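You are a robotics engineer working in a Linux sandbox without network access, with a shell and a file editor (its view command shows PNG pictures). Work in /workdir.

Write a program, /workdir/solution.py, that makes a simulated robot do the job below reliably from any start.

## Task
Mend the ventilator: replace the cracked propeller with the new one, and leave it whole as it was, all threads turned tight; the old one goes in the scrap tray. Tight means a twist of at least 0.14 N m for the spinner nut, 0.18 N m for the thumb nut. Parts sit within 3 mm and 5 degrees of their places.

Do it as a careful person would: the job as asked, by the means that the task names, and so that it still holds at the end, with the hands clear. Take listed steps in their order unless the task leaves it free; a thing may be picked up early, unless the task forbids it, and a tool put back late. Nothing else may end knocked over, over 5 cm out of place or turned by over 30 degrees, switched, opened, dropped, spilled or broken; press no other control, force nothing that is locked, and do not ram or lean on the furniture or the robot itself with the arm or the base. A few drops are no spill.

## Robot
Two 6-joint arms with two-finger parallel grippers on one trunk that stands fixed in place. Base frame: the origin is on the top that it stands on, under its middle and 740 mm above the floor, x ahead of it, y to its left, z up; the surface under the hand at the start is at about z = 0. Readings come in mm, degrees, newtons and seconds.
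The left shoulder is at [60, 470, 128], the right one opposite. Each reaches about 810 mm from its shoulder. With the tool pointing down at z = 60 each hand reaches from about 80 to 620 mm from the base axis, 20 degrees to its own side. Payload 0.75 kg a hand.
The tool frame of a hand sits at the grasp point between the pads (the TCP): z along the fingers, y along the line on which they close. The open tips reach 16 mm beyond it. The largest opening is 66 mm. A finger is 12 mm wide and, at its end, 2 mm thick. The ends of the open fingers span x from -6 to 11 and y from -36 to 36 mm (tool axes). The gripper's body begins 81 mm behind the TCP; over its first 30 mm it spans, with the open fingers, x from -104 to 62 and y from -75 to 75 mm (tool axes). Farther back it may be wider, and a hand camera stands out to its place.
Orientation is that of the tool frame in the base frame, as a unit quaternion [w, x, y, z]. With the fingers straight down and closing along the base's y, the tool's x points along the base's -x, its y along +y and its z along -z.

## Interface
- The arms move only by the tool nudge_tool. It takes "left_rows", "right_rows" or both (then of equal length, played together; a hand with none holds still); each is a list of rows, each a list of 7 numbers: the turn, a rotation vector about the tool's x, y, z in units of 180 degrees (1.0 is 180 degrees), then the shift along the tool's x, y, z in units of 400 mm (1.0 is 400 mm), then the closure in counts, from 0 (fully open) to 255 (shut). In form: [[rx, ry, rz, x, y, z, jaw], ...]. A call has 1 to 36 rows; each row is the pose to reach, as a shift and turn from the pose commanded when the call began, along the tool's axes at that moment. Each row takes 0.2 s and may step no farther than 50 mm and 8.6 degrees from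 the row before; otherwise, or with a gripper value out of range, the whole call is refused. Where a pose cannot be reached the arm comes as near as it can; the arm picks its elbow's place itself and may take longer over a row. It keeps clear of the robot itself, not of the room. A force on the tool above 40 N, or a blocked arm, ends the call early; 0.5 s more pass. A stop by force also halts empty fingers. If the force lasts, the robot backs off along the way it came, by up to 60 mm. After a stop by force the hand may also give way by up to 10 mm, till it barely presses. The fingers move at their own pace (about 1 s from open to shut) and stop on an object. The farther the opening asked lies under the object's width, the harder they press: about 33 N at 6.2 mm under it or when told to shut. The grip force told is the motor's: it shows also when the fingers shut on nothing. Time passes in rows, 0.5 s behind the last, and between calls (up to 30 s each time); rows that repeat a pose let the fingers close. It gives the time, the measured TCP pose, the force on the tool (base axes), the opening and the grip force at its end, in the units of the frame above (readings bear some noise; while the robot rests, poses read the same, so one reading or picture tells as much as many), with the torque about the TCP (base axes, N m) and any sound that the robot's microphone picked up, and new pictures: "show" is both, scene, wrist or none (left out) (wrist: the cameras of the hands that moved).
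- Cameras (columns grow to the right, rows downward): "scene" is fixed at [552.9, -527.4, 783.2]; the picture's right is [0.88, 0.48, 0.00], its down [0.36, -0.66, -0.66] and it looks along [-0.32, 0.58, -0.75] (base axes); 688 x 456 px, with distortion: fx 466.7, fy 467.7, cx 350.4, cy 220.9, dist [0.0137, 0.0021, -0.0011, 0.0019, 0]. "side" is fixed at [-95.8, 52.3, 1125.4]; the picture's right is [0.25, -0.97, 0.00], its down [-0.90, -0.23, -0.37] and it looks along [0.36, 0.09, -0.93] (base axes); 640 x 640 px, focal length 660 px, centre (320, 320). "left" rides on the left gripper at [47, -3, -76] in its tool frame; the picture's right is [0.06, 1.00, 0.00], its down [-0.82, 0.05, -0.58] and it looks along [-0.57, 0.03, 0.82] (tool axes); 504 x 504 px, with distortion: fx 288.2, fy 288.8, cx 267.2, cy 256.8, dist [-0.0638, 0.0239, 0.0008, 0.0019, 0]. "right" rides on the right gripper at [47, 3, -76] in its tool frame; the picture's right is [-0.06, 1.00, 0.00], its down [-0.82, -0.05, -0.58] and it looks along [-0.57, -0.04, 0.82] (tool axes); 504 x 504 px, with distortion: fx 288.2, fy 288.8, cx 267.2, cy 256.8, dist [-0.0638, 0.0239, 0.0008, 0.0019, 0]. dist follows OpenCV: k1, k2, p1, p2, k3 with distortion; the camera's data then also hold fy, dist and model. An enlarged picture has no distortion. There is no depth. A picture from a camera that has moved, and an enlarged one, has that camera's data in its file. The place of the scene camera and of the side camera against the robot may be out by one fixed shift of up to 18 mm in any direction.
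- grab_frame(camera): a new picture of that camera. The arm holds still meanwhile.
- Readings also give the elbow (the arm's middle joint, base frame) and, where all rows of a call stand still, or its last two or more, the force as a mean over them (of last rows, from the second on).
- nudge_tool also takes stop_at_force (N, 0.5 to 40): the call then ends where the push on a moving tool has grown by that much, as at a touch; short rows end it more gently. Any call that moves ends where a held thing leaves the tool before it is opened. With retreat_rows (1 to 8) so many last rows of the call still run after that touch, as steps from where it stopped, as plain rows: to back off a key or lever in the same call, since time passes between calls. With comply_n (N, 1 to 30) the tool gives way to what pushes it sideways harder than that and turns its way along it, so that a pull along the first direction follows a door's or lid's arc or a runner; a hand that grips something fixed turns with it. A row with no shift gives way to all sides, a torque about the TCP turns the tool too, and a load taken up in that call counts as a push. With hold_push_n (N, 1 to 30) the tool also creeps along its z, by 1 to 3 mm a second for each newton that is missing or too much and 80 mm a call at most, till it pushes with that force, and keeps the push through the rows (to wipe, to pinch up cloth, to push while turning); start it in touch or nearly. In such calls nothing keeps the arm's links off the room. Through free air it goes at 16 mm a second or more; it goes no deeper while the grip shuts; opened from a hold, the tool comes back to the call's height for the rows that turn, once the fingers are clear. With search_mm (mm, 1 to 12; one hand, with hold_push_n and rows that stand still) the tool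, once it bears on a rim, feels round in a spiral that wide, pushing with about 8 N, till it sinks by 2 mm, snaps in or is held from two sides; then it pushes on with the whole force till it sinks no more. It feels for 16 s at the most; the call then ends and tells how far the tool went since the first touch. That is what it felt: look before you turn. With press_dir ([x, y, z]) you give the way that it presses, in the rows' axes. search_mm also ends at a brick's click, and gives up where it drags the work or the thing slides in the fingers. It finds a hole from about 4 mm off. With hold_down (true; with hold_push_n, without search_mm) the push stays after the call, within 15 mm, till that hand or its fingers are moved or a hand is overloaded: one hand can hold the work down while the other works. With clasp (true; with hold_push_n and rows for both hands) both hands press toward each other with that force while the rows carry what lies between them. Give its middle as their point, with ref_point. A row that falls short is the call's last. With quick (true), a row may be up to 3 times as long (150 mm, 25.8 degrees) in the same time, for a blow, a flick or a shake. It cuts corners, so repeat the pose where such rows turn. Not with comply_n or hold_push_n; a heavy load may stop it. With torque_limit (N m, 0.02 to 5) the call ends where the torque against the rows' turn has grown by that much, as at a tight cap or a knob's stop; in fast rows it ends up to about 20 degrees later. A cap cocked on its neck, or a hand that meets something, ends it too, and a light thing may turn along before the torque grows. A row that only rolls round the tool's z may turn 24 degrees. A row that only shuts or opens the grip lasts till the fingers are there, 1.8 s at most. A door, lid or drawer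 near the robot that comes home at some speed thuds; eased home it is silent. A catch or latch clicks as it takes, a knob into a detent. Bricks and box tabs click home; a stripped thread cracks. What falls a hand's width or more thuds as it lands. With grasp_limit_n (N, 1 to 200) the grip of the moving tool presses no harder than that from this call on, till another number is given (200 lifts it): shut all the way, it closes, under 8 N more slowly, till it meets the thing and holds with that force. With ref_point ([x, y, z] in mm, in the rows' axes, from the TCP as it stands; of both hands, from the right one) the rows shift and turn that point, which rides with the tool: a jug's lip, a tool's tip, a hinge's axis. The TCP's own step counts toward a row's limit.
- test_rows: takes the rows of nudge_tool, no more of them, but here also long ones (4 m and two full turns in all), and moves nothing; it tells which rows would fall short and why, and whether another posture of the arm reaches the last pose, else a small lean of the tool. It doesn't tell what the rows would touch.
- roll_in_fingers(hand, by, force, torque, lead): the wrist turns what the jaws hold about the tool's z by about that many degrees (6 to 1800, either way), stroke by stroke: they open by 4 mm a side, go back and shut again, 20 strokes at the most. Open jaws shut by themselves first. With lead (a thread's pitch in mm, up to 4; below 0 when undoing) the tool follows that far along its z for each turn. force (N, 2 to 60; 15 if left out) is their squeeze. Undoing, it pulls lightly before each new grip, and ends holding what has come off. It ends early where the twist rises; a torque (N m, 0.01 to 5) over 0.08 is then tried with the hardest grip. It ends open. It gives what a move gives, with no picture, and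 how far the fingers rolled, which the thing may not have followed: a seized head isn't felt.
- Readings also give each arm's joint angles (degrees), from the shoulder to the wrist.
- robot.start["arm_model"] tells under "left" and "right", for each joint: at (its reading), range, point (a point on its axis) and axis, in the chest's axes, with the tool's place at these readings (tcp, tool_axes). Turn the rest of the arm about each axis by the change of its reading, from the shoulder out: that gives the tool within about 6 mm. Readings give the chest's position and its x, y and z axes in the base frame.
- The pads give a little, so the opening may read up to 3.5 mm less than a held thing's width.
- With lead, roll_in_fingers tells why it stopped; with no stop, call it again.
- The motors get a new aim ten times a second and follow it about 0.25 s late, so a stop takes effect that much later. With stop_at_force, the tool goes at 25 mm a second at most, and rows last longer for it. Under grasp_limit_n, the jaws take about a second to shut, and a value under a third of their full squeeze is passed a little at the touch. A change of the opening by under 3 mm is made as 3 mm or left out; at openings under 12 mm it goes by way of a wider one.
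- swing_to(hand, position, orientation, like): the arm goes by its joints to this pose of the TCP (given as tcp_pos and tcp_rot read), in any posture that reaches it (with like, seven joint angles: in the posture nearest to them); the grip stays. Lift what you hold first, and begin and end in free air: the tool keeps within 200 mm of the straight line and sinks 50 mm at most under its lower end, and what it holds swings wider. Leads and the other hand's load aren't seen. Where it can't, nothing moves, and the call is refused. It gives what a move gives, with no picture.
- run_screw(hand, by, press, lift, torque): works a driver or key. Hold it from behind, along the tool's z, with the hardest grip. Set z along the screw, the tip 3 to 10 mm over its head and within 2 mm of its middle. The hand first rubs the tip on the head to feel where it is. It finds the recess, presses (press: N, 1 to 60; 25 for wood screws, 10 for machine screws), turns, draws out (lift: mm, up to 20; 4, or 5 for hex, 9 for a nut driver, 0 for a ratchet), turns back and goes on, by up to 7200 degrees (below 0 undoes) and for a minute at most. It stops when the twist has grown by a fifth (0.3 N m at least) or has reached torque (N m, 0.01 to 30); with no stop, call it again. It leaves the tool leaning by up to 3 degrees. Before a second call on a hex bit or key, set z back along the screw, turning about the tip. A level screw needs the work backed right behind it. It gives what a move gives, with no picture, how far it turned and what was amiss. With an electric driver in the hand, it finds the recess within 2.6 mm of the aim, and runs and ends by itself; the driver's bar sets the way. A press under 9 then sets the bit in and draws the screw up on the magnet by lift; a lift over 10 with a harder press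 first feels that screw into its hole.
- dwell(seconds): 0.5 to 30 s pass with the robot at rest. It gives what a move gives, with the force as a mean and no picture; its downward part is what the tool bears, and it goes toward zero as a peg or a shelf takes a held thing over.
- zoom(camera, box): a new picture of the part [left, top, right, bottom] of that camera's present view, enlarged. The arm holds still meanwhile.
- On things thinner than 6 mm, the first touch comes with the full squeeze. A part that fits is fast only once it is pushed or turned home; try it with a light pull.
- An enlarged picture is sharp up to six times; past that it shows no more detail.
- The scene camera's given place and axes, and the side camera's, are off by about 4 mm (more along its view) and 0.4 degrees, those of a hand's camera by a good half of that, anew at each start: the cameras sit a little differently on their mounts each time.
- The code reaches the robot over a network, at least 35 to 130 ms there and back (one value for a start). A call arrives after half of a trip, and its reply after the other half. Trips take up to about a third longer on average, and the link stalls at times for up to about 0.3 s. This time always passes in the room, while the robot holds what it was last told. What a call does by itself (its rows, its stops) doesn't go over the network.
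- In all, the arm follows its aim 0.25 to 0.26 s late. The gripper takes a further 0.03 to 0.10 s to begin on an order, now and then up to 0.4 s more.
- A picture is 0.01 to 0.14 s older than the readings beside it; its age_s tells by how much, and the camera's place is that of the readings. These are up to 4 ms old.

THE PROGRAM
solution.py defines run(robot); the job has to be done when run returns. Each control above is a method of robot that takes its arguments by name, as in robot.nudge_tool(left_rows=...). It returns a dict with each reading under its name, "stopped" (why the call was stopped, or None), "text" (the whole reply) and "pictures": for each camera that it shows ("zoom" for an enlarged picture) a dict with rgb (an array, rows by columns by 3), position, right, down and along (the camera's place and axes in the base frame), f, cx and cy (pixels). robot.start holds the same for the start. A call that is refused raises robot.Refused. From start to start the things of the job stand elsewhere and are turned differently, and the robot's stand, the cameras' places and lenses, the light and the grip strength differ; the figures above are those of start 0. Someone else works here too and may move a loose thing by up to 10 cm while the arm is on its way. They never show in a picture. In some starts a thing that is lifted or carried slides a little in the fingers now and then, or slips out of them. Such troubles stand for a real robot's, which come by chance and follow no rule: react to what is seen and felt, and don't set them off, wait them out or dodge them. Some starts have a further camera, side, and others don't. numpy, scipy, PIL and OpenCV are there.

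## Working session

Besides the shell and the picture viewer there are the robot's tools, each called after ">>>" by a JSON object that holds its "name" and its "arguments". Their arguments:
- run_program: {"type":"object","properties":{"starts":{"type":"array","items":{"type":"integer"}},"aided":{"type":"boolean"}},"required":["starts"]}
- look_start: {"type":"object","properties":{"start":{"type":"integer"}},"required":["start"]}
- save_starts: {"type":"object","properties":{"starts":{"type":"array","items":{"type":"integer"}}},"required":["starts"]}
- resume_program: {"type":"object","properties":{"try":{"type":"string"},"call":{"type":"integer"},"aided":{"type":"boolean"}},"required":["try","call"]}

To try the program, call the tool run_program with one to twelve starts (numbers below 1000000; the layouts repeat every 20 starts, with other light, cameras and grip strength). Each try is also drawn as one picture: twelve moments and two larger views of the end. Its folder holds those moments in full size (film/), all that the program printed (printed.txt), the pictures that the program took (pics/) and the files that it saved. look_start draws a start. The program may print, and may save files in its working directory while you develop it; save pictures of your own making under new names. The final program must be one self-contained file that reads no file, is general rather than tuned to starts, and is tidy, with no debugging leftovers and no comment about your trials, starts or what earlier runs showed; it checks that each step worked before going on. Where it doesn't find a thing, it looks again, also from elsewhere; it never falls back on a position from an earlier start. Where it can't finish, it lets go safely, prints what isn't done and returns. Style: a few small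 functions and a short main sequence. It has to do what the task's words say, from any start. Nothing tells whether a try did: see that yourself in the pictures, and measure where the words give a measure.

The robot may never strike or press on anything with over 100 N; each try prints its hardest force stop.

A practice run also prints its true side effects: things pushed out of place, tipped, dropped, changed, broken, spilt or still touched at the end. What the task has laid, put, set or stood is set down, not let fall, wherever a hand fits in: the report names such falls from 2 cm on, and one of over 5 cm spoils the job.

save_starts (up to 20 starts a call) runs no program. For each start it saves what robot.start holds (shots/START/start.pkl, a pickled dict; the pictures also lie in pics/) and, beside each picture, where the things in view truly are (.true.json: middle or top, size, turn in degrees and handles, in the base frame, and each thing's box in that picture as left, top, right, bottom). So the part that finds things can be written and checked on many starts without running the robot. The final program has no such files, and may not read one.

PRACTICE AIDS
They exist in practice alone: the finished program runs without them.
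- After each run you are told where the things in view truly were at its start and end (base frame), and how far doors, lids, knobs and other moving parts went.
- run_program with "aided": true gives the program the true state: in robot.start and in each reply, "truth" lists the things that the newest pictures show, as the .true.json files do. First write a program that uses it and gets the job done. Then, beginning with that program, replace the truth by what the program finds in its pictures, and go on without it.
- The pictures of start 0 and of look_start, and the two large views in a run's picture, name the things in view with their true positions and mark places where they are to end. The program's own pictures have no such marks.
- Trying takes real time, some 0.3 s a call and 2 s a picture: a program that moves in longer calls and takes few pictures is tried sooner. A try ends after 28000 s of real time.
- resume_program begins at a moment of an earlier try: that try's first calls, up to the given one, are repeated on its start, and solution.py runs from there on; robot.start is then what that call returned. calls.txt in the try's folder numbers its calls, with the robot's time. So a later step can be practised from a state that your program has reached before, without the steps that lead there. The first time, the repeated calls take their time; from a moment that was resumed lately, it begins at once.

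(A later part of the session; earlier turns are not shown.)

```bash
cd /workdir; cat > dev/lib.py <<'EOF'
import cv2
import numpy as np
from scipy import ndimage
from scipy.optimize import least_squares
from scipy.spatial.transform import Rotation

UP = np.array([0.0, 0.0, 1.0])
DOWN = np.diag([-1.0, 1.0, -1.0])


def turn(v):
    return Rotation.from_rotvec(v, degrees=True).as_matrix()


def turn_of(R):
    return Rotation.from_matrix(R).as_rotvec(degrees=True)


def unit(v):
    return v / np.linalg.norm(v, axis=-1, keepdims=True)


class Pose:
    def __init__(self, p, R=np.eye(3)):
        self.p, self.R = np.array(p, float), R

    def __call__(self, points):
        return np.asarray(points, float) @ self.R.T + self.p

    def __matmul__(self, other):
        return Pose(self(other.p), self.R @ other.R)

    def inverse(self):
        return Pose(-self.p @ self.R, self.R.T)

    def moved(self, shift=(0, 0, 0), rotvec=(0, 0, 0)):
        return Pose(self.p + shift, turn(rotvec) @ self.R)


# ---------------------------------------------------------------- shapes

def line(a, b, bright, n):
    a, b = np.array(a, float), np.array(b, float)
    t = (np.arange(n)[:, None] + 0.5) / n
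    return np.c_[a + t * (b - a), np.tile(unit(b - a), (n, 1)), np.tile(bright, (n, 1))]


def rectangle(x0, x1, y, z, inside, n):
    return np.vstack([line((x0, -y, z), (x0, y, z), (inside, 0, 0), n), line((x1, -y, z), (x1, y, z), (-inside, 0, 0), n),
                      line((x0, -y, z), (x1, -y, z), (0, inside, 0), n), line((x0, y, z), (x1, y, z), (0, -inside, 0), n)])


def circle(radius, z, inside, n):
    a = np.arange(n) * 2 * np.pi / n
    c, s, o = np.cos(a), np.sin(a), np.zeros(n)
    return np.c_[radius * c, radius * s, z + o, -s, c, o, -inside * c, -inside * s, o]


FINGERS = np.vstack([e for s in (-1, 1) for e in (
    line((7.7, s * 32.9, 15.55), (-0.3, s * 32.9, 15.55), (0, -s, 0), 10),
    line((-2.37, s * 33.19, 12.55), (-11.72, s * 35.7, -14.45), (-1, 0, 0), 12),
    line((9.3, s * 35.63, 12.55), (14.34, s * 48.73, -14.45), (1, 0, 0), 12))])
OUTLINE = rectangle(-127, 102, 102, 89, 1, 40)
PANEL = np.vstack([OUTLINE, rectangle(-76, 76, 76, 105, 1, 25), rectangle(-72, 72, 72, 105, -1, 25)]
                  + [line((x + 2 * s, -70, 104.4), (x + 2 * s, 70, 104.4), (-s, 0, 0), 8) for x in range(-54, 55, 18) for s in (-1, 1)])
PANEL_SOLIDS = [((-73, -73, 89), (73, 73, 101)), ((-29, -8, 105), (29, 8, 126)), ((-121, -14, 89.5), (-93, 14, 111))]


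def hidden(points, eye, solids):
    out, d = np.zeros(len(points), bool), eye - points + 1e-9
    for low, high in solids:
        t0, t1 = (np.array(low) - points) / d, (np.array(high) - points) / d
        enter, leave = np.minimum(t0, t1).max(1), np.maximum(t0, t1).min(1)
        out |= (leave > np.maximum(enter, 0.005)) & (enter < 1)
    return out


# ---------------------------------------------------------------- pictures

def sample(image, uv):
    return ndimage.map_coordinates(image, [uv[..., 1], uv[..., 0]], order=1, mode='nearest')


class View:
    def __init__(self, picture):
        self.rgb = np.asarray(picture['rgb'])
        axes = np.array([picture['right'], picture['down'], picture['along']], float).T
        self.pose = Pose(picture['position'], Rotation.from_matrix(axes).as_matrix())
        self.f = np.array([picture['f'], picture.get('fy', picture['f'])], float)
        self.centre = np.array([picture['cx'], picture['cy']], float)
        self.dist = np.array(picture.get('dist', np.zeros(5)), float)
        self.size = np.array(self.rgb.shape[1::-1])
        self.grey = cv2.GaussianBlur(self.rgb.astype(np.float32) @ np.float32([0.5, 0.3, 0.2]), (0, 0), 0.7)
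        dark = (cv2.GaussianBlur(self.rgb.max(2), (0, 0), 1.5) < 52).astype(np.uint8)
        self.black = cv2.dilate(cv2.morphologyEx(dark, cv2.MORPH_OPEN, np.ones((11, 11))), np.ones((9, 9)))

    def project(self, points):
        q = (points - self.pose.p) @ self.pose.R
        depth = np.maximum(q[..., 2], 1.0)
        x, y = np.clip(q[..., 0] / depth, -2, 2), np.clip(q[..., 1] / depth, -2, 2)
        k1, k2, p1, p2, k3 = self.dist
        r2 = x * x + y * y
        g = 1 + r2 * (k1 + r2 * (k2 + r2 * k3))
        return np.stack([x * g + 2 * p1 * x * y + p2 * (r2 + 2 * x * x),
                         y * g + 2 * p2 * x * y + p1 * (r2 + 2 * y * y)], -1) * self.f + self.centre

    def onto(self, uv, z):
        K = np.array([[self.f[0], 0, self.centre[0]], [0, self.f[1], self.centre[1]], [0, 0, 1]])
        flat = cv2.undistortPoints(np.asarray(uv, float).reshape(-1, 1, 2), K, self.dist).reshape(-1, 2)
        rays = np.c_[flat, np.ones(len(flat))] @ self.pose.R.T
        return self.pose.p + rays * (z - self.pose.p[2]) / rays[:, 2:]

    def inside(self, uv, margin=4):
        return ((uv > margin) & (uv < self.size - 1 - margin)).all(-1)

    def trace(self, edges, pose):
        uv = self.project(pose(edges[:, :3]))
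        along = unit(self.project(pose(edges[:, :3] + 0.5 * edges[:, 3:6])) - uv + 1e-9)
        across = along[:, ::-1] * [-1, 1]
        side = ((self.project(pose(edges[:, :3] + 0.5 * edges[:, 6:9])) - uv) * across).sum(1, keepdims=True)
        return uv, along, across * np.sign(side)

    def match(self, edges, pose, solids, reach, image, mask=True):
        uv, along, across = self.trace(edges, pose)
        seen = self.inside(uv) & ~hidden(edges[:, :3], pose.inverse()(self.pose.p), solids)
        if mask:
            seen &= sample(self.black, uv) == 0
        s = np.arange(-reach - 1, reach + 1.1, 0.5)
        spots = uv[:, None] + across[:, None] * s[:, None]
        profile = np.mean([sample(image, spots + k * along[:, None]) for k in range(-2, 3)], 0)
        rise = profile[:, 2:] - profile[:, :-2]
        a, b, c, s = rise[:, :-2], rise[:, 1:-1], rise[:, 2:], s[2:-2]
        score = (b >= a) * (b > c) * (b > 3) * np.minimum(b, 25) * np.exp(-(s / reach) ** 2)
        best = np.arange(len(uv)), score.argmax(1)
        offset = s[best[1]] + 0.25 * (a - c)[best] / np.minimum((a - 2 * b + c)[best], -1e-6)
        return seen, seen & (score[best] > 0), uv + across * offset[:, None], across

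    def fit(self, edges, pose, solids=(), reaches=(4, 3, 2, 2), slack=(30, 30, 30, 30, 30, 30), image=None, mask=True):
        image = self.grey if image is None else image
        start, x = pose, np.zeros(6)
        for reach in reaches:
            seen, found, uv, across = self.match(edges, pose, solids, reach, image, mask)

            def misfit(x):
                off = self.project(start.moved(x[:3], x[3:])(edges[found, :3])) - uv[found]
                return (off * across[found]).sum(1)

            def cost(x):
                k = reach / 5
                r = misfit(x) / k
                return np.r_[k * np.sign(r) * np.sqrt(np.log1p(r * r)), x / slack]
            x = least_squares(cost, x, method='lm', max_nfev=100).x
            pose = start.moved(x[:3], x[3:])
        pose.hits = int((np.abs(misfit(x)) < 0.7).sum())
        pose.share = pose.hits / max(seen.sum(), 1)
        return pose

    def search(self, edges, pose, solids=(), span=45, yaws=range(-6, 7, 2), image=None):
        soft = cv2.GaussianBlur(self.grey if image is None else image, (0, 0), 2.5)
        slope = np.dstack([cv2.Sobel(soft, cv2.CV_32F, 1, 0), cv2.Sobel(soft, cv2.CV_32F, 0, 1)]) / 8
        slope *= ((self.black == 0) / (np.linalg.norm(slope, axis=2) + 2))[..., None]
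        slope[[0, -1]] = slope[:, [0, -1]] = 0
        edges = edges[~hidden(edges[:, :3], pose.inverse()(self.pose.p), solids)]
        steps = np.arange(-span, span + 1, 3)
        shifts = np.stack(np.meshgrid(steps, steps), -1).reshape(-1, 2)
        best = (-1, pose, np.zeros(2))
        for yaw in yaws:
            trial = pose.moved(rotvec=yaw * UP)
            uv, _, across = self.trace(edges, trial)
            at = np.clip(uv.round().astype(int) + shifts[:, None], 0, self.size - 1)
            score = (np.maximum((slope[at[..., 1], at[..., 0]] * across).sum(-1), 0) ** 2).sum(1)
            if score.max() > best[0]:
                best = (score.max(), trial, shifts[score.argmax()])
        swing = Pose((0, 0, 0), turn(np.degrees([-best[2][1] / self.f[1], best[2][0] / self.f[0], 0])))
        return self.pose @ swing @ self.pose.inverse() @ best[1]


# ---------------------------------------------------------------- arms

JOINTS = [0, 1, 3, 4, 5, 6]
STICTION = np.array([0.15, 1.0, 0.48, 0.2, 0.28, 0.2])


class Hand:
    def __init__(self, robot, name, start):
        self.robot, self.name, self.jaw = robot, name, 0
        model, chest = start['arm_model'][name], np.array(start['chest position'])
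        self.zero = np.array(model['at'])[JOINTS]
        self.range = np.array(model['range'])[JOINTS]
        self.pivots = np.array(model['point'])[JOINTS] + chest
        self.axes = unit(np.array(model['axis'])[JOINTS])
        self.home = Pose(model['tcp'] + chest, Rotation.from_matrix(np.array(model['tool_axes']).T).as_matrix())
        self.read(start)
        self.aim, self.sag, self.error = self.q.copy(), np.zeros(6), np.zeros(6)
        self.mount = self.forward(self.q)[0].inverse() @ View(start['pictures'][name]).pose

    def forward(self, q):
        link, pivots, axes = Pose((0, 0, 0)), [], []
        for R, pivot, axis in zip(turn(self.axes * (q - self.zero)[:, None]), self.pivots, self.axes):
            pivots.append(link(pivot))
            axes.append(link.R @ axis)
            link = link @ Pose(pivot - R @ pivot, R)
        tool = link @ self.home
        return tool, np.vstack([np.radians(np.cross(axes, tool.p - pivots)).T, np.transpose(axes)])

    def inverse(self, pose, q):
        for _ in range(40):
            tool, J = self.forward(q)
            miss = np.r_[pose.p - tool.p, turn_of(pose.R @ tool.R.T)]
            if np.abs(miss).max() < 0.005:
                break
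            step = np.linalg.solve(J.T @ J + 1e-4 * np.eye(6), J.T @ miss)
            q = q + step / max(1, np.abs(step).max() / 15)
        return q

    def read(self, reply):
        self.reply, self.width = reply, reply[self.name + '_width']
        self.force = np.array(reply.get(self.name + '_mean force', reply[self.name + '_force']))
        q = np.array(reply[self.name + '_joint angles'])[JOINTS]
        tool, J = self.forward(q)
        self.q = q + np.linalg.solve(J[:3].T @ J[:3] + 3 * np.eye(6), J[:3].T @ (reply[self.name + '_tcp_pos'] - tool.p))
        return reply

    @property
    def pose(self):
        return self.forward(self.q + self.error)[0]

    def play(self, aims, **options):
        origin, rows = self.forward(self.aim)[0].inverse(), []
        for q in aims:
            step = origin @ self.forward(q)[0]
            rows.append([*(turn_of(step.R) / 180).tolist(), *(step.p / 400).tolist(), self.jaw])
        reply = self.read(self.robot.nudge_tool(**{self.name + '_rows': rows}, **options))
        self.aim = aims[-1]
        return reply['stopped']

    def move(self, goal, step=20, rest=True, **options):
        here = self.pose
        shift, rotvec = goal.p - here.p, turn_of(goal.R @ here.R.T)
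        n = int(np.ceil(max(np.linalg.norm(shift) / step, np.linalg.norm(rotvec) / 6, 1)))
        q, aims = self.q, []
        for k in np.arange(1, n + 1) / n:
            before, q = q, self.inverse(here.moved(k * shift, k * rotvec), q + self.error) - self.error
            aims.append(q + self.sag + STICTION * np.clip((q - before) / 0.06, -1, 1))
        if rest:
            aims += [aims[-1], aims[-1], q + self.sag]
        for first in range(0, len(aims), 36):
            stopped = self.play(aims[first:first + 36], **options)
            if stopped:
                return stopped
        self.sag += (0.7 if np.linalg.norm(shift) > 30 else 0.35) * np.clip(q - self.q, -1.5, 1.5)

    def trim(self, point, tip=(0, 0, 0), within=0.7, tries=6):
        for _ in range(tries):
            tool, J = self.forward(self.q + self.error)
            miss = (point - tool(tip))[:2]
            if np.linalg.norm(miss) < within:
                break
            lever = (J[:3] + np.radians(np.cross(J[3:].T, tool(tip) - tool.p)).T)[:2, [0, 4]]
            step = np.zeros(6)
            step[[0, 4]] = np.linalg.solve(lever, miss)
            step[[0, 4]] *= np.abs(step[[0, 4]]) * np.linalg.norm(lever, axis=0) > 0.5 * within
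            q = self.q + step
            aim = q + self.sag + STICTION * np.sign(step)
            self.play([aim, aim, q + self.sag])
            self.sag += 0.4 * np.clip(q - self.q, -0.5, 0.5) * (step != 0)

    def grip(self, width, **options):
        self.jaw = int(round(255 * (1 - np.clip(width, 0, 66) / 66)))
        self.play([self.aim], **options)

    def look(self):
        picture = self.robot.grab_frame(camera=self.name)['pictures'][self.name]
        view = View(picture)
        view.pose = self.pose @ self.mount
        record(self, picture, view)
        return view

    def calibrate(self, view):
        view.pose = self.mount
        tips = view.fit(FINGERS, Pose((0, 0, 0)), reaches=(20, 14, 8, 4, 2, 2), slack=(30, 30, 30, 1e-3, 1e-3, 1e-3), mask=False)
        self.mount = tips.inverse() @ self.mount
        view.pose = self.pose @ self.mount
        return tips

    def correct(self, view, seen, known):
        view.pose = known @ seen.inverse() @ view.pose
        self.error = self.inverse(view.pose @ self.mount.inverse(), self.q + self.error) - self.q
EOF
cat > dev/dbg.py <<'EOF'
import pickle
np.set_printoptions(precision=2, suppress=True, linewidth=220)
LOG=[]; TAG=['']
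def record(hand,picture,view):
    LOG.append(dict(tag=TAG[0],pic=picture,hand=hand.name,q=hand.q,error=hand.error.copy(),w=hand.width,cam=(view.pose.p,view.pose.R),mount=(hand.mount.p,hand.mount.R),p=hand.pose.p,R=hand.pose.R))
def save(): pickle.dump(LOG,open('log.pkl','wb'))
def truth(r): return {x['name']:x for x in r['truth'] if 'centre' in x}
def tshow(robot,*names,cam='scene'):
    T=truth(robot.grab_frame(camera=cam))
    for n in names:
        if n in T: print('   truth',n,T[n]['centre'],'yaw',T[n]['yaw'],'tilt',T[n]['tilt'],T[n]['foot_top_z'])
    return T
def show(h,tag=''):
    r=h.reply; P=h.pose
    print(f'{tag:10s} t={r["clock"]} p',P.p,'rot',turn_of(P.R@DOWN.T),'F',h.force,'M',np.array(r[h.name+'_moment']),'w',h.width,'g',r[h.name+'_grip_force'],'q6 %.1f'%h.q[5],'a-q',h.aim-h.q,r['stopped'] or '')
def extra(r):
    for l in r['text'].split('\n'):
        if not l.startswith(('left_','right_','chest','clock','left joints','right joints')): print('   >',l)
EOF
cat > dev/e7.py <<'EOF'
def run(robot):
    T=truth(robot.start); v=np.array(T['spinner nut']['centre']); V=Pose([v[0],v[1],0])
    L=Hand(robot,'left',robot.start)
    def locate():
        view=L.look()
        s=view.search(PANEL[::2],V,PANEL_SOLIDS); s=view.fit(OUTLINE,s,PANEL_SOLIDS,(10,6,3)); s=view.fit(PANEL,s,PANEL_SOLIDS)
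        p0=L.pose.p; L.correct(view,s,V); print('  locate',s.hits,round(s.share,2),'err',L.error,'jump',L.pose.p-p0)
    L.move(Pose(V([-117,0,200]),DOWN)); t=L.calibrate(L.look()); print(t.hits,L.mount.p); locate(); show(L)
    L.move(Pose(V([-107,0,140]),DOWN)); locate(); show(L)
    L.grip(40)
    L.move(Pose(V([-107,0,130]),DOWN)); show(L); L.trim(V([-107,0,0])); show(L,'trim')
    L.move(Pose(V([-107,0,110]),DOWN),step=8); show(L); L.trim(V([-107,0,0])); show(L,'trim'); TAG[0]='down'; L.look()
    L.grip(0); show(L,'shut'); L.look()
    for k in range(3):
        r=L.read(robot.roll_in_fingers(hand='left',by=-360,force=30,lead=-1.0)); extra(r); show(L,'rolled'); TAG[0]='rolled'; L.look(); tshow(robot,'thumb nut',cam='left')
    save()
EOF
cat dev/lib.py dev/dbg.py dev/e7.py > solution.py
```

```text
(no output)
```

>>> {"name": "run_program", "arguments": {"starts": [0], "aided": true}}

```text
start 0: the program ran to its end; ended at 144 s after 23 calls; force stops 0; side effects: none; picture: runs/010_start0/film.png
truly, at the start (base frame, mm): propeller middle [184.0, -102.0, 16.0], turned 41.0 degrees; louvre panel middle [307.0, 100.0, 105.0], turned -90.0 degrees; spinner nut middle [320.0, 100.0, 83.0], turned -90.0 degrees; thumb nut middle [213.0, 100.0, 100.0], turned -90.0 degrees; cracked propeller middle [321.0, 100.0, 54.0], turned -90.0 degrees; scrap tray top [420.0, -150.0, 4.0], turned -90.0 degrees; scrap tray middle [420.0, -150.0, 15.0], turned -90.0 degrees
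truly, at the end (base frame, mm): propeller middle [184.0, -102.0, 16.0], turned 41.0 degrees; louvre panel middle [308.0, 100.0, 105.0], turned -90.0 degrees; spinner nut middle [320.0, 100.0, 83.0], turned -90.0 degrees; thumb nut middle [213.0, 100.0, 103.0], turned -87.0 degrees; cracked propeller middle [321.0, 100.0, 54.0], turned -90.0 degrees; scrap tray top [420.0, -150.0, 4.0], turned -90.0 degrees; scrap tray middle [420.0, -150.0, 15.0], turned -90.0 degrees
68 [ 49.43  -4.74 -74.69]
  locate 347 0.92 err [ 0.34  0.58 -0.64 -2.51  0.81 -0.57] jump [ 6.12  1.96 -0.47]
           t=2.6 p [210.02 100.99 196.02] rot [ 2.22 -1.86 -0.91] F [ 1.7 -1.3 -0.4] M [-0.08  0.01 -0.01] w 66.0 g 0.0 q6 68.9 a-q [ 0.05 -0.72  0.29  0.03 -0.22 -0.07] 
  locate 285 0.85 err [ 0.37  0.59 -0.64 -2.4   0.78 -0.54] jump [-0.49 -0.32 -0.1 ]
           t=4.7 p [212.95 100.98 139.13] rot [-0.18 -0.02  0.06] F [ 1.9 -2.3  0. ] M [-0.01  0.07  0.03] w 66.0 g 0.1 q6 68.0 a-q [ 0.14 -0.25 -0.31  0.08  0.26 -0.  ] 
           t=7.5 p [212.82 102.05 131.15] rot [ 0.02 -0.04  0.13] F [-0.6  3.6 -2.2] M [-0.08  0.01  0.02] w 40.0 g 0.0 q6 68.1 a-q [ 0.18  0.09 -0.5   0.11  0.07 -0.1 ] 
trim       t=9.9 p [212.61  99.5  131.66] rot [-0.44 -0.53 -0.06] F [-0.4 -0.5 -0.7] M [-0.02  0.09 -0.01] w 40.0 g 0.1 q6 68.3 a-q [-0.12 -0.17 -0.2   0.27 -0.07 -0.25] 
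           t=11.7 p [214.12  98.19 109.53] rot [-0.27 -0.06 -0.23] F [ 1.1 -2.7 -0.4] M [0.03 0.05 0.02] w 40.0 g 0.1 q6 67.7 a-q [ 0.06 -0.41 -0.04  0.03  0.21  0.27] 
trim       t=12.8 p [213.15  99.95 109.57] rot [ 0.31  0.19 -0.05] F [ 0.4 -0.3 -1.1] M [-0.05  0.07  0.03] w 40.0 g 0.1 q6 67.9 a-q [-0.02 -0.29 -0.14  0.05 -0.01 -0.13] 
shut       t=14.0 p [213.25  99.83 109.56] rot [0.24 0.16 0.05] F [ 1.31 -1.87 -0.15] M [ 0.15  0.16 -0.02] w 26.3 g 32.8 q6 68.0 a-q [-0.01 -0.28 -0.16  0.05  0.06 -0.23] 
   > fingers rolled: -360.0
   > strokes: 6
rolled     t=78.1 p [213.41 100.13 108.39] rot [ 0.41 -0.83 24.69] F [-0.2   1.28 -0.58] M [-0.11  0.01 -0.03] w 41.2 g 0.1 q6 93.4 a-q [ -0.44  -0.29  -0.39   1.04   0.35 -25.63] 
   truth thumb nut [213.0, 100.0, 101.0] yaw -95.0 tilt 0 [91.0, 111.0]
   > fingers rolled: -360.0
   > strokes: 3
rolled     t=110.8 p [213.64 100.19 108.94] rot [ 0.49 -1.29 23.23] F [-0.53  1.13 -0.6 ] M [-0.11  0.    0.01] w 41.0 g 0.1 q6 92.3 a-q [ -0.64  -0.25  -0.34   1.54   0.26 -24.53] 
   truth thumb nut [213.0, 100.0, 102.0] yaw -94.0 tilt 0 [92.0, 112.0]
   > fingers rolled: -360.0
   > strokes: 3
rolled     t=144.2 p [214.15 100.17 109.69] rot [ 0.6  -1.57 21.75] F [-0.53  1.04 -0.85] M [-0.14 -0.02  0.03] w 40.2 g 0.0 q6 91.0 a-q [ -0.72  -0.27  -0.16   1.85   0.06 -23.23] 
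   truth thumb nut [213.0, 100.0, 103.0] yaw -87.0 tilt 0 [93.0, 113.0]
```

```bash
cd /workdir; ls; ls dev runs; cat dev/lib.py
```

```text
dev
pics
runs
shots
solution.py
start0
dev:
ba.py
base0.py
base1.py
dbg.py
e1.py
e2.py
e3.py
e4.py
e5.py
e6.py
e7.py
lib.py
servo1.py
sheet.py
trk0.py
vis0.py

runs:
002_start13
003_start0
005_start6
006_start4
006_start8
007_start10
008_start10
009_start10
010_start0
import cv2
import numpy as np
from scipy import ndimage
from scipy.optimize import least_squares
from scipy.spatial.transform import Rotation

UP = np.array([0.0, 0.0, 1.0])
DOWN = np.diag([-1.0, 1.0, -1.0])


def turn(v):
    return Rotation.from_rotvec(v, degrees=True).as_matrix()


def turn_of(R):
    return Rotation.from_matrix(R).as_rotvec(degrees=True)


def unit(v):
    return v / np.linalg.norm(v, axis=-1, keepdims=True)


class Pose:
    def __init__(self, p, R=np.eye(3)):
        self.p, self.R = np.array(p, float), R

    def __call__(self, points):
        return np.asarray(points, float) @ self.R.T + self.p

    def __matmul__(self, other):
        return Pose(self(other.p), self.R @ other.R)

    def inverse(self):
        return Pose(-self.p @ self.R, self.R.T)

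    def moved(self, shift=(0, 0, 0), rotvec=(0, 0, 0)):
        return Pose(self.p + shift, turn(rotvec) @ self.R)


# ---------------------------------------------------------------- shapes

def line(a, b, bright, n):
    a, b = np.array(a, float), np.array(b, float)
    t = (np.arange(n)[:, None] + 0.5) / n
    return np.c_[a + t * (b - a), np.tile(unit(b - a), (n, 1)), np.tile(bright, (n, 1))]


def rectangle(x0, x1, y, z, inside, n):
    return np.vstack([line((x0, -y, z), (x0, y, z), (inside, 0, 0), n), line((x1, -y, z), (x1, y, z), (-inside, 0, 0), n),
                      line((x0, -y, z), (x1, -y, z), (0, inside, 0), n), line((x0, y, z), (x1, y, z), (0, -inside, 0), n)])


def circle(radius, z, inside, n):
    a = np.arange(n) * 2 * np.pi / n
    c, s, o = np.cos(a), np.sin(a), np.zeros(n)
    return np.c_[radius * c, radius * s, z + o, -s, c, o, -inside * c, -inside * s, o]


FINGERS = np.vstack([e for s in (-1, 1) for e in (
    line((7.7, s * 32.9, 15.55), (-0.3, s * 32.9, 15.55), (0, -s, 0), 10),
    line((-2.37, s * 33.19, 12.55), (-11.72, s * 35.7, -14.45), (-1, 0, 0), 12),
    line((9.3, s * 35.63, 12.55), (14.34, s * 48.73, -14.45), (1, 0, 0), 12))])
OUTLINE = rectangle(-127, 102, 102, 89, 1, 40)
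PANEL = np.vstack([OUTLINE, rectangle(-76, 76, 76, 105, 1, 25), rectangle(-72, 72, 72, 105, -1, 25)]
                  + [line((x + 2 * s, -70, 104.4), (x + 2 * s, 70, 104.4), (-s, 0, 0), 8) for x in range(-54, 55, 18) for s in (-1, 1)])
PANEL_SOLIDS = [((-73, -73, 89), (73, 73, 101)), ((-29, -8, 105), (29, 8, 126)), ((-121, -14, 89.5), (-93, 14, 111))]


def hidden(points, eye, solids):
    out, d = np.zeros(len(points), bool), eye - points + 1e-9
    for low, high in solids:
        t0, t1 = (np.array(low) - points) / d, (np.array(high) - points) / d
        enter, leave = np.minimum(t0, t1).max(1), np.maximum(t0, t1).min(1)
        out |= (leave > np.maximum(enter, 0.005)) & (enter < 1)
    return out


# ---------------------------------------------------------------- pictures

def sample(image, uv):
    return ndimage.map_coordinates(image, [uv[..., 1], uv[..., 0]], order=1, mode='nearest')


class View:
    def __init__(self, picture):
        self.rgb = np.asarray(picture['rgb'])
        axes = np.array([picture['right'], picture['down'], picture['along']], float).T
        self.pose = Pose(picture['position'], Rotation.from_matrix(axes).as_matrix())
        self.f = np.array([picture['f'], picture.get('fy', picture['f'])], float)
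        self.centre = np.array([picture['cx'], picture['cy']], float)
        self.dist = np.array(picture.get('dist', np.zeros(5)), float)
        self.size = np.array(self.rgb.shape[1::-1])
        self.grey = cv2.GaussianBlur(self.rgb.astype(np.float32) @ np.float32([0.5, 0.3, 0.2]), (0, 0), 0.7)
        dark = (cv2.GaussianBlur(self.rgb.max(2), (0, 0), 1.5) < 52).astype(np.uint8)
        self.black = cv2.dilate(cv2.morphologyEx(dark, cv2.MORPH_OPEN, np.ones((11, 11))), np.ones((9, 9)))

    def project(self, points):
        q = (points - self.pose.p) @ self.pose.R
        depth = np.maximum(q[..., 2], 1.0)
        x, y = np.clip(q[..., 0] / depth, -2, 2), np.clip(q[..., 1] / depth, -2, 2)
        k1, k2, p1, p2, k3 = self.dist
        r2 = x * x + y * y
        g = 1 + r2 * (k1 + r2 * (k2 + r2 * k3))
        return np.stack([x * g + 2 * p1 * x * y + p2 * (r2 + 2 * x * x),
                         y * g + 2 * p2 * x * y + p1 * (r2 + 2 * y * y)], -1) * self.f + self.centre

    def onto(self, uv, z):
        K = np.array([[self.f[0], 0, self.centre[0]], [0, self.f[1], self.centre[1]], [0, 0, 1]])
        flat = cv2.undistortPoints(np.asarray(uv, float).reshape(-1, 1, 2), K, self.dist).reshape(-1, 2)
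        rays = np.c_[flat, np.ones(len(flat))] @ self.pose.R.T
        return self.pose.p + rays * (z - self.pose.p[2]) / rays[:, 2:]

    def inside(self, uv, margin=4):
        return ((uv > margin) & (uv < self.size - 1 - margin)).all(-1)

    def trace(self, edges, pose):
        uv = self.project(pose(edges[:, :3]))
        along = unit(self.project(pose(edges[:, :3] + 0.5 * edges[:, 3:6])) - uv + 1e-9)
        across = along[:, ::-1] * [-1, 1]
        side = ((self.project(pose(edges[:, :3] + 0.5 * edges[:, 6:9])) - uv) * across).sum(1, keepdims=True)
        return uv, along, across * np.sign(side)

    def match(self, edges, pose, solids, reach, image, mask=True):
        uv, along, across = self.trace(edges, pose)
        seen = self.inside(uv) & ~hidden(edges[:, :3], pose.inverse()(self.pose.p), solids)
        if mask:
            seen &= sample(self.black, uv) == 0
        s = np.arange(-reach - 1, reach + 1.1, 0.5)
        spots = uv[:, None] + across[:, None] * s[:, None]
        profile = np.mean([sample(image, spots + k * along[:, None]) for k in range(-2, 3)], 0)
        rise = profile[:, 2:] - profile[:, :-2]
        a, b, c, s = rise[:, :-2], rise[:, 1:-1], rise[:, 2:], s[2:-2]
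        score = (b >= a) * (b > c) * (b > 3) * np.minimum(b, 25) * np.exp(-(s / reach) ** 2)
        best = np.arange(len(uv)), score.argmax(1)
        offset = s[best[1]] + 0.25 * (a - c)[best] / np.minimum((a - 2 * b + c)[best], -1e-6)
        return seen, seen & (score[best] > 0), uv + across * offset[:, None], across

    def fit(self, edges, pose, solids=(), reaches=(4, 3, 2, 2), slack=(30, 30, 30, 30, 30, 30), image=None, mask=True):
        image = self.grey if image is None else image
        start, x = pose, np.zeros(6)
        for reach in reaches:
            seen, found, uv, across = self.match(edges, pose, solids, reach, image, mask)

            def misfit(x):
                off = self.project(start.moved(x[:3], x[3:])(edges[found, :3])) - uv[found]
                return (off * across[found]).sum(1)

            def cost(x):
                k = reach / 5
                r = misfit(x) / k
                return np.r_[k * np.sign(r) * np.sqrt(np.log1p(r * r)), x / slack]
            x = least_squares(cost, x, method='lm', max_nfev=100).x
            pose = start.moved(x[:3], x[3:])
        pose.hits = int((np.abs(misfit(x)) < 0.7).sum())
        pose.share = pose.hits / max(seen.sum(), 1)
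        return pose

    def search(self, edges, pose, solids=(), span=45, yaws=range(-6, 7, 2), image=None):
        soft = cv2.GaussianBlur(self.grey if image is None else image, (0, 0), 2.5)
        slope = np.dstack([cv2.Sobel(soft, cv2.CV_32F, 1, 0), cv2.Sobel(soft, cv2.CV_32F, 0, 1)]) / 8
        slope *= ((self.black == 0) / (np.linalg.norm(slope, axis=2) + 2))[..., None]
        slope[[0, -1]] = slope[:, [0, -1]] = 0
        edges = edges[~hidden(edges[:, :3], pose.inverse()(self.pose.p), solids)]
        steps = np.arange(-span, span + 1, 3)
        shifts = np.stack(np.meshgrid(steps, steps), -1).reshape(-1, 2)
        best = (-1, pose, np.zeros(2))
        for yaw in yaws:
            trial = pose.moved(rotvec=yaw * UP)
            uv, _, across = self.trace(edges, trial)
            at = np.clip(uv.round().astype(int) + shifts[:, None], 0, self.size - 1)
            score = (np.maximum((slope[at[..., 1], at[..., 0]] * across).sum(-1), 0) ** 2).sum(1)
            if score.max() > best[0]:
                best = (score.max(), trial, shifts[score.argmax()])
        swing = Pose((0, 0, 0), turn(np.degrees([-best[2][1] / self.f[1], best[2][0] / self.f[0], 0])))
        return self.pose @ swing @ self.pose.inverse() @ best[1]


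# ---------------------------------------------------------------- arms

JOINTS = [0, 1, 3, 4, 5, 6]
STICTION = np.array([0.15, 1.0, 0.48, 0.2, 0.28, 0.2])


class Hand:
    def __init__(self, robot, name, start):
        self.robot, self.name, self.jaw = robot, name, 0
        model, chest = start['arm_model'][name], np.array(start['chest position'])
        self.zero = np.array(model['at'])[JOINTS]
        self.range = np.array(model['range'])[JOINTS]
        self.pivots = np.array(model['point'])[JOINTS] + chest
        self.axes = unit(np.array(model['axis'])[JOINTS])
        self.home = Pose(model['tcp'] + chest, Rotation.from_matrix(np.array(model['tool_axes']).T).as_matrix())
        self.read(start)
        self.aim, self.sag, self.error = self.q.copy(), np.zeros(6), np.zeros(6)
        self.mount = self.forward(self.q)[0].inverse() @ View(start['pictures'][name]).pose

    def forward(self, q):
        link, pivots, axes = Pose((0, 0, 0)), [], []
        for R, pivot, axis in zip(turn(self.axes * (q - self.zero)[:, None]), self.pivots, self.axes):
            pivots.append(link(pivot))
            axes.append(link.R @ axis)
            link = link @ Pose(pivot - R @ pivot, R)
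        tool = link @ self.home
        return tool, np.vstack([np.radians(np.cross(axes, tool.p - pivots)).T, np.transpose(axes)])

    def inverse(self, pose, q):
        for _ in range(40):
            tool, J = self.forward(q)
            miss = np.r_[pose.p - tool.p, turn_of(pose.R @ tool.R.T)]
            if np.abs(miss).max() < 0.005:
                break
            step = np.linalg.solve(J.T @ J + 1e-4 * np.eye(6), J.T @ miss)
            q = q + step / max(1, np.abs(step).max() / 15)
        return q

    def read(self, reply):
        self.reply, self.width = reply, reply[self.name + '_width']
        self.force = np.array(reply.get(self.name + '_mean force', reply[self.name + '_force']))
        q = np.array(reply[self.name + '_joint angles'])[JOINTS]
        tool, J = self.forward(q)
        self.q = q + np.linalg.solve(J[:3].T @ J[:3] + 3 * np.eye(6), J[:3].T @ (reply[self.name + '_tcp_pos'] - tool.p))
        return reply

    @property
    def pose(self):
        return self.forward(self.q + self.error)[0]

    def play(self, aims, **options):
        origin, rows = self.forward(self.aim)[0].inverse(), []
        for q in aims:
            step = origin @ self.forward(q)[0]
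            rows.append([*(turn_of(step.R) / 180).tolist(), *(step.p / 400).tolist(), self.jaw])
        reply = self.read(self.robot.nudge_tool(**{self.name + '_rows': rows}, **options))
        self.aim = aims[-1]
        return reply['stopped']

    def move(self, goal, step=20, rest=True, **options):
        here = self.pose
        shift, rotvec = goal.p - here.p, turn_of(goal.R @ here.R.T)
        n = int(np.ceil(max(np.linalg.norm(shift) / step, np.linalg.norm(rotvec) / 6, 1)))
        q, aims = self.q, []
        for k in np.arange(1, n + 1) / n:
            before, q = q, self.inverse(here.moved(k * shift, k * rotvec), q + self.error) - self.error
            aims.append(q + self.sag + STICTION * np.clip((q - before) / 0.06, -1, 1))
        if rest:
            aims += [aims[-1], aims[-1], q + self.sag]
        for first in range(0, len(aims), 36):
            stopped = self.play(aims[first:first + 36], **options)
            if stopped:
                return stopped
        self.sag += (0.7 if np.linalg.norm(shift) > 30 else 0.35) * np.clip(q - self.q, -1.5, 1.5)

    def trim(self, point, tip=(0, 0, 0), within=0.7, tries=6):
        for _ in range(tries):
            tool, J = self.forward(self.q + self.error)
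            miss = (point - tool(tip))[:2]
            if np.linalg.norm(miss) < within:
                break
            lever = (J[:3] + np.radians(np.cross(J[3:].T, tool(tip) - tool.p)).T)[:2, [0, 4]]
            step = np.zeros(6)
            step[[0, 4]] = np.linalg.solve(lever, miss)
            step[[0, 4]] *= np.abs(step[[0, 4]]) * np.linalg.norm(lever, axis=0) > 0.5 * within
            q = self.q + step
            aim = q + self.sag + STICTION * np.sign(step)
            self.play([aim, aim, q + self.sag])
            self.sag += 0.4 * np.clip(q - self.q, -0.5, 0.5) * (step != 0)

    def grip(self, width, **options):
        self.jaw = int(round(255 * (1 - np.clip(width, 0, 66) / 66)))
        self.play([self.aim], **options)

    def look(self):
        picture = self.robot.grab_frame(camera=self.name)['pictures'][self.name]
        view = View(picture)
        view.pose = self.pose @ self.mount
        record(self, picture, view)
        return view

    def calibrate(self, view):
        view.pose = self.mount
        tips = view.fit(FINGERS, Pose((0, 0, 0)), reaches=(20, 14, 8, 4, 2, 2), slack=(30, 30, 30, 1e-3, 1e-3, 1e-3), mask=False)
        self.mount = tips.inverse() @ self.mount
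        view.pose = self.pose @ self.mount
        return tips

    def correct(self, view, seen, known):
        view.pose = known @ seen.inverse() @ view.pose
        self.error = self.inverse(view.pose @ self.mount.inverse(), self.q + self.error) - self.q
```

```bash
cd /workdir; cat dev/dbg.py; cat dev/e7.py; cat dev/sheet.py; cat shots/0/*.true.json | head -150; ls shots/0 shots/0/pics
```

```text
import pickle
np.set_printoptions(precision=2, suppress=True, linewidth=220)
LOG=[]; TAG=['']
def record(hand,picture,view):
    LOG.append(dict(tag=TAG[0],pic=picture,hand=hand.name,q=hand.q,error=hand.error.copy(),w=hand.width,cam=(view.pose.p,view.pose.R),mount=(hand.mount.p,hand.mount.R),p=hand.pose.p,R=hand.pose.R))
def save(): pickle.dump(LOG,open('log.pkl','wb'))
def truth(r): return {x['name']:x for x in r['truth'] if 'centre' in x}
def tshow(robot,*names,cam='scene'):
    T=truth(robot.grab_frame(camera=cam))
    for n in names:
        if n in T: print('   truth',n,T[n]['centre'],'yaw',T[n]['yaw'],'tilt',T[n]['tilt'],T[n]['foot_top_z'])
    return T
def show(h,tag=''):
    r=h.reply; P=h.pose
    print(f'{tag:10s} t={r["clock"]} p',P.p,'rot',turn_of(P.R@DOWN.T),'F',h.force,'M',np.array(r[h.name+'_moment']),'w',h.width,'g',r[h.name+'_grip_force'],'q6 %.1f'%h.q[5],'a-q',h.aim-h.q,r['stopped'] or '')
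def extra(r):
    for l in r['text'].split('\n'):
        if not l.startswith(('left_','right_','chest','clock','left joints','right joints')): print('   >',l)
def run(robot):
    T=truth(robot.start); v=np.array(T['spinner nut']['centre']); V=Pose([v[0],v[1],0])
    L=Hand(robot,'left',robot.start)
    def locate():
        view=L.look()
        s=view.search(PANEL[::2],V,PANEL_SOLIDS); s=view.fit(OUTLINE,s,PANEL_SOLIDS,(10,6,3)); s=view.fit(PANEL,s,PANEL_SOLIDS)
        p0=L.pose.p; L.correct(view,s,V); print('  locate',s.hits,round(s.share,2),'err',L.error,'jump',L.pose.p-p0)
    L.move(Pose(V([-117,0,200]),DOWN)); t=L.calibrate(L.look()); print(t.hits,L.mount.p); locate(); show(L)
    L.move(Pose(V([-107,0,140]),DOWN)); locate(); show(L)
    L.grip(40)
    L.move(Pose(V([-107,0,130]),DOWN)); show(L); L.trim(V([-107,0,0])); show(L,'trim')
    L.move(Pose(V([-107,0,110]),DOWN),step=8); show(L); L.trim(V([-107,0,0])); show(L,'trim'); TAG[0]='down'; L.look()
    L.grip(0); show(L,'shut'); L.look()
    for k in range(3):
        r=L.read(robot.roll_in_fingers(hand='left',by=-360,force=30,lead=-1.0)); extra(r); show(L,'rolled'); TAG[0]='rolled'; L.look(); tshow(robot,'thumb nut',cam='left')
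    save()
import pickle, cv2, numpy as np, sys
def sheet(ims,cols=3,size=500,out='/tmp/a.png'):
    o=[]
    for im in ims:
        h,w=im.shape[:2]; k=size/max(h,w); im=cv2.resize(im,None,fx=k,fy=k,interpolation=cv2.INTER_AREA if k<1 else cv2.INTER_CUBIC)
        b=np.zeros((size,size,3),np.uint8); b[:im.shape[0],:im.shape[1]]=im[:size,:size]; o.append(b)
    while len(o)%cols: o.append(o[0]*0)
    cv2.imwrite(out,np.vstack([np.hstack(o[i:i+cols]) for i in range(0,len(o),cols)]))
if __name__=='__main__':
    L=pickle.load(open(sys.argv[1]+'/log.pkl','rb'))
    if len(sys.argv)==2: print([(i,l['tag']) for i,l in enumerate(L)]); sys.exit()
    ims=[]
    for t in sys.argv[4:]:
        l=L[int(t)] if t.lstrip('-').isdigit() else [x for x in L if x['tag']==t][0]
        im=l['pic']['rgb'][:,:,::-1].copy(); cv2.putText(im,t+' '+l['tag'],(5,15),0,0.5,(255,255,0),1); ims.append(im)
    sheet(ims,int(sys.argv[2]),int(sys.argv[3]))
shots/0:
pics
start.pkl

shots/0/pics:
000_left.json
000_left.png
000_left.true.json
000_right.json
000_right.png
000_right.true.json
000_scene.json
000_scene.png
000_scene.true.json
000_side.json
000_side.png
000_side.true.jsoncat: 'shots/0/*.true.json': No such file or directory
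```

```bash
cd /workdir; python3 -c "
import json
for t in json.load(open('shots/0/pics/000_scene.true.json')): print(t)
" ; ls -la runs/010_start0; cat runs/010_start0/printed.txt; cat runs/010_start0/calls.txt
```

```text
time_s
things
total 7004
drwxr-xr-x  4 agent agent    4096 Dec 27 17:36 .
drwxr-xr-x 11 agent agent    4096 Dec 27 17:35 ..
-rw-r--r--  1 agent agent     486 Jan  1  1970 calls.txt
drwxr-xr-x  2 agent agent    4096 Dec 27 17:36 film
-rw-r--r--  1 agent agent 1020076 Jan  1  1970 film.png
-rw-r--r--  1 agent agent 6104724 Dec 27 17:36 log.pkl
drwxr-xr-x  2 agent agent    4096 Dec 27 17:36 pics
-rw-r--r--  1 agent agent    2287 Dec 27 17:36 printed.txt
-rw-r--r--  1 agent agent   15469 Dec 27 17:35 solution.py
68 [ 49.43  -4.74 -74.69]
  locate 347 0.92 err [ 0.34  0.58 -0.64 -2.51  0.81 -0.57] jump [ 6.12  1.96 -0.47]
           t=2.6 p [210.02 100.99 196.02] rot [ 2.22 -1.86 -0.91] F [ 1.7 -1.3 -0.4] M [-0.08  0.01 -0.01] w 66.0 g 0.0 q6 68.9 a-q [ 0.05 -0.72  0.29  0.03 -0.22 -0.07] 
  locate 285 0.85 err [ 0.37  0.59 -0.64 -2.4   0.78 -0.54] jump [-0.49 -0.32 -0.1 ]
           t=4.7 p [212.95 100.98 139.13] rot [-0.18 -0.02  0.06] F [ 1.9 -2.3  0. ] M [-0.01  0.07  0.03] w 66.0 g 0.1 q6 68.0 a-q [ 0.14 -0.25 -0.31  0.08  0.26 -0.  ] 
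           t=7.5 p [212.82 102.05 131.15] rot [ 0.02 -0.04  0.13] F [-0.6  3.6 -2.2] M [-0.08  0.01  0.02] w 40.0 g 0.0 q6 68.1 a-q [ 0.18  0.09 -0.5   0.11  0.07 -0.1 ] 
trim       t=9.9 p [212.61  99.5  131.66] rot [-0.44 -0.53 -0.06] F [-0.4 -0.5 -0.7] M [-0.02  0.09 -0.01] w 40.0 g 0.1 q6 68.3 a-q [-0.12 -0.17 -0.2   0.27 -0.07 -0.25] 
           t=11.7 p [214.12  98.19 109.53] rot [-0.27 -0.06 -0.23] F [ 1.1 -2.7 -0.4] M [0.03 0.05 0.02] w 40.0 g 0.1 q6 67.7 a-q [ 0.06 -0.41 -0.04  0.03  0.21  0.27] 
trim       t=12.8 p [213.15  99.95 109.57] rot [ 0.31  0.19 -0.05] F [ 0.4 -0.3 -1.1] M [-0.05  0.07  0.03] w 40.0 g 0.1 q6 67.9 a-q [-0.02 -0.29 -0.14  0.05 -0.01 -0.13] 
shut       t=14.0 p [213.25  99.83 109.56] rot [0.24 0.16 0.05] F [ 1.31 -1.87 -0.15] M [ 0.15  0.16 -0.02] w 26.3 g 32.8 q6 68.0 a-q [-0.01 -0.28 -0.16  0.05  0.06 -0.23] 
   > fingers rolled: -360.0
   > strokes: 6
rolled     t=78.1 p [213.41 100.13 108.39] rot [ 0.41 -0.83 24.69] F [-0.2   1.28 -0.58] M [-0.11  0.01 -0.03] w 41.2 g 0.1 q6 93.4 a-q [ -0.44  -0.29  -0.39   1.04   0.35 -25.63] 
   truth thumb nut [213.0, 100.0, 101.0] yaw -95.0 tilt 0 [91.0, 111.0]
   > fingers rolled: -360.0
   > strokes: 3
rolled     t=110.8 p [213.64 100.19 108.94] rot [ 0.49 -1.29 23.23] F [-0.53  1.13 -0.6 ] M [-0.11  0.    0.01] w 41.0 g 0.1 q6 92.3 a-q [ -0.64  -0.25  -0.34   1.54   0.26 -24.53] 
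   truth thumb nut [213.0, 100.0, 102.0] yaw -94.0 tilt 0 [92.0, 112.0]
   > fingers rolled: -360.0
   > strokes: 3
rolled     t=144.2 p [214.15 100.17 109.69] rot [ 0.6  -1.57 21.75] F [-0.53  1.04 -0.85] M [-0.14 -0.02  0.03] w 40.2 g 0.0 q6 91.0 a-q [ -0.72  -0.27  -0.16   1.85   0.06 -23.23] 
   truth thumb nut [213.0, 100.0, 103.0] yaw -87.0 tilt 0 [93.0, 113.0]
1 2.6 s nudge_tool
2 2.7 s grab_frame
3 2.8 s grab_frame
4 4.7 s nudge_tool
5 4.8 s grab_frame
6 6.1 s nudge_tool
7 7.5 s nudge_tool
8 8.6 s nudge_tool
9 9.9 s nudge_tool
10 11.7 s nudge_tool
11 12.8 s nudge_tool
12 13.0 s grab_frame
13 14.0 s nudge_tool
14 14.1 s grab_frame
15 78.1 s roll_in_fingers
16 78.2 s grab_frame
17 78.3 s grab_frame
18 110.8 s roll_in_fingers
19 110.9 s grab_frame
20 111.0 s grab_frame
21 144.2 s roll_in_fingers
22 144.3 s grab_frame
23 144.4 s grab_frame
```

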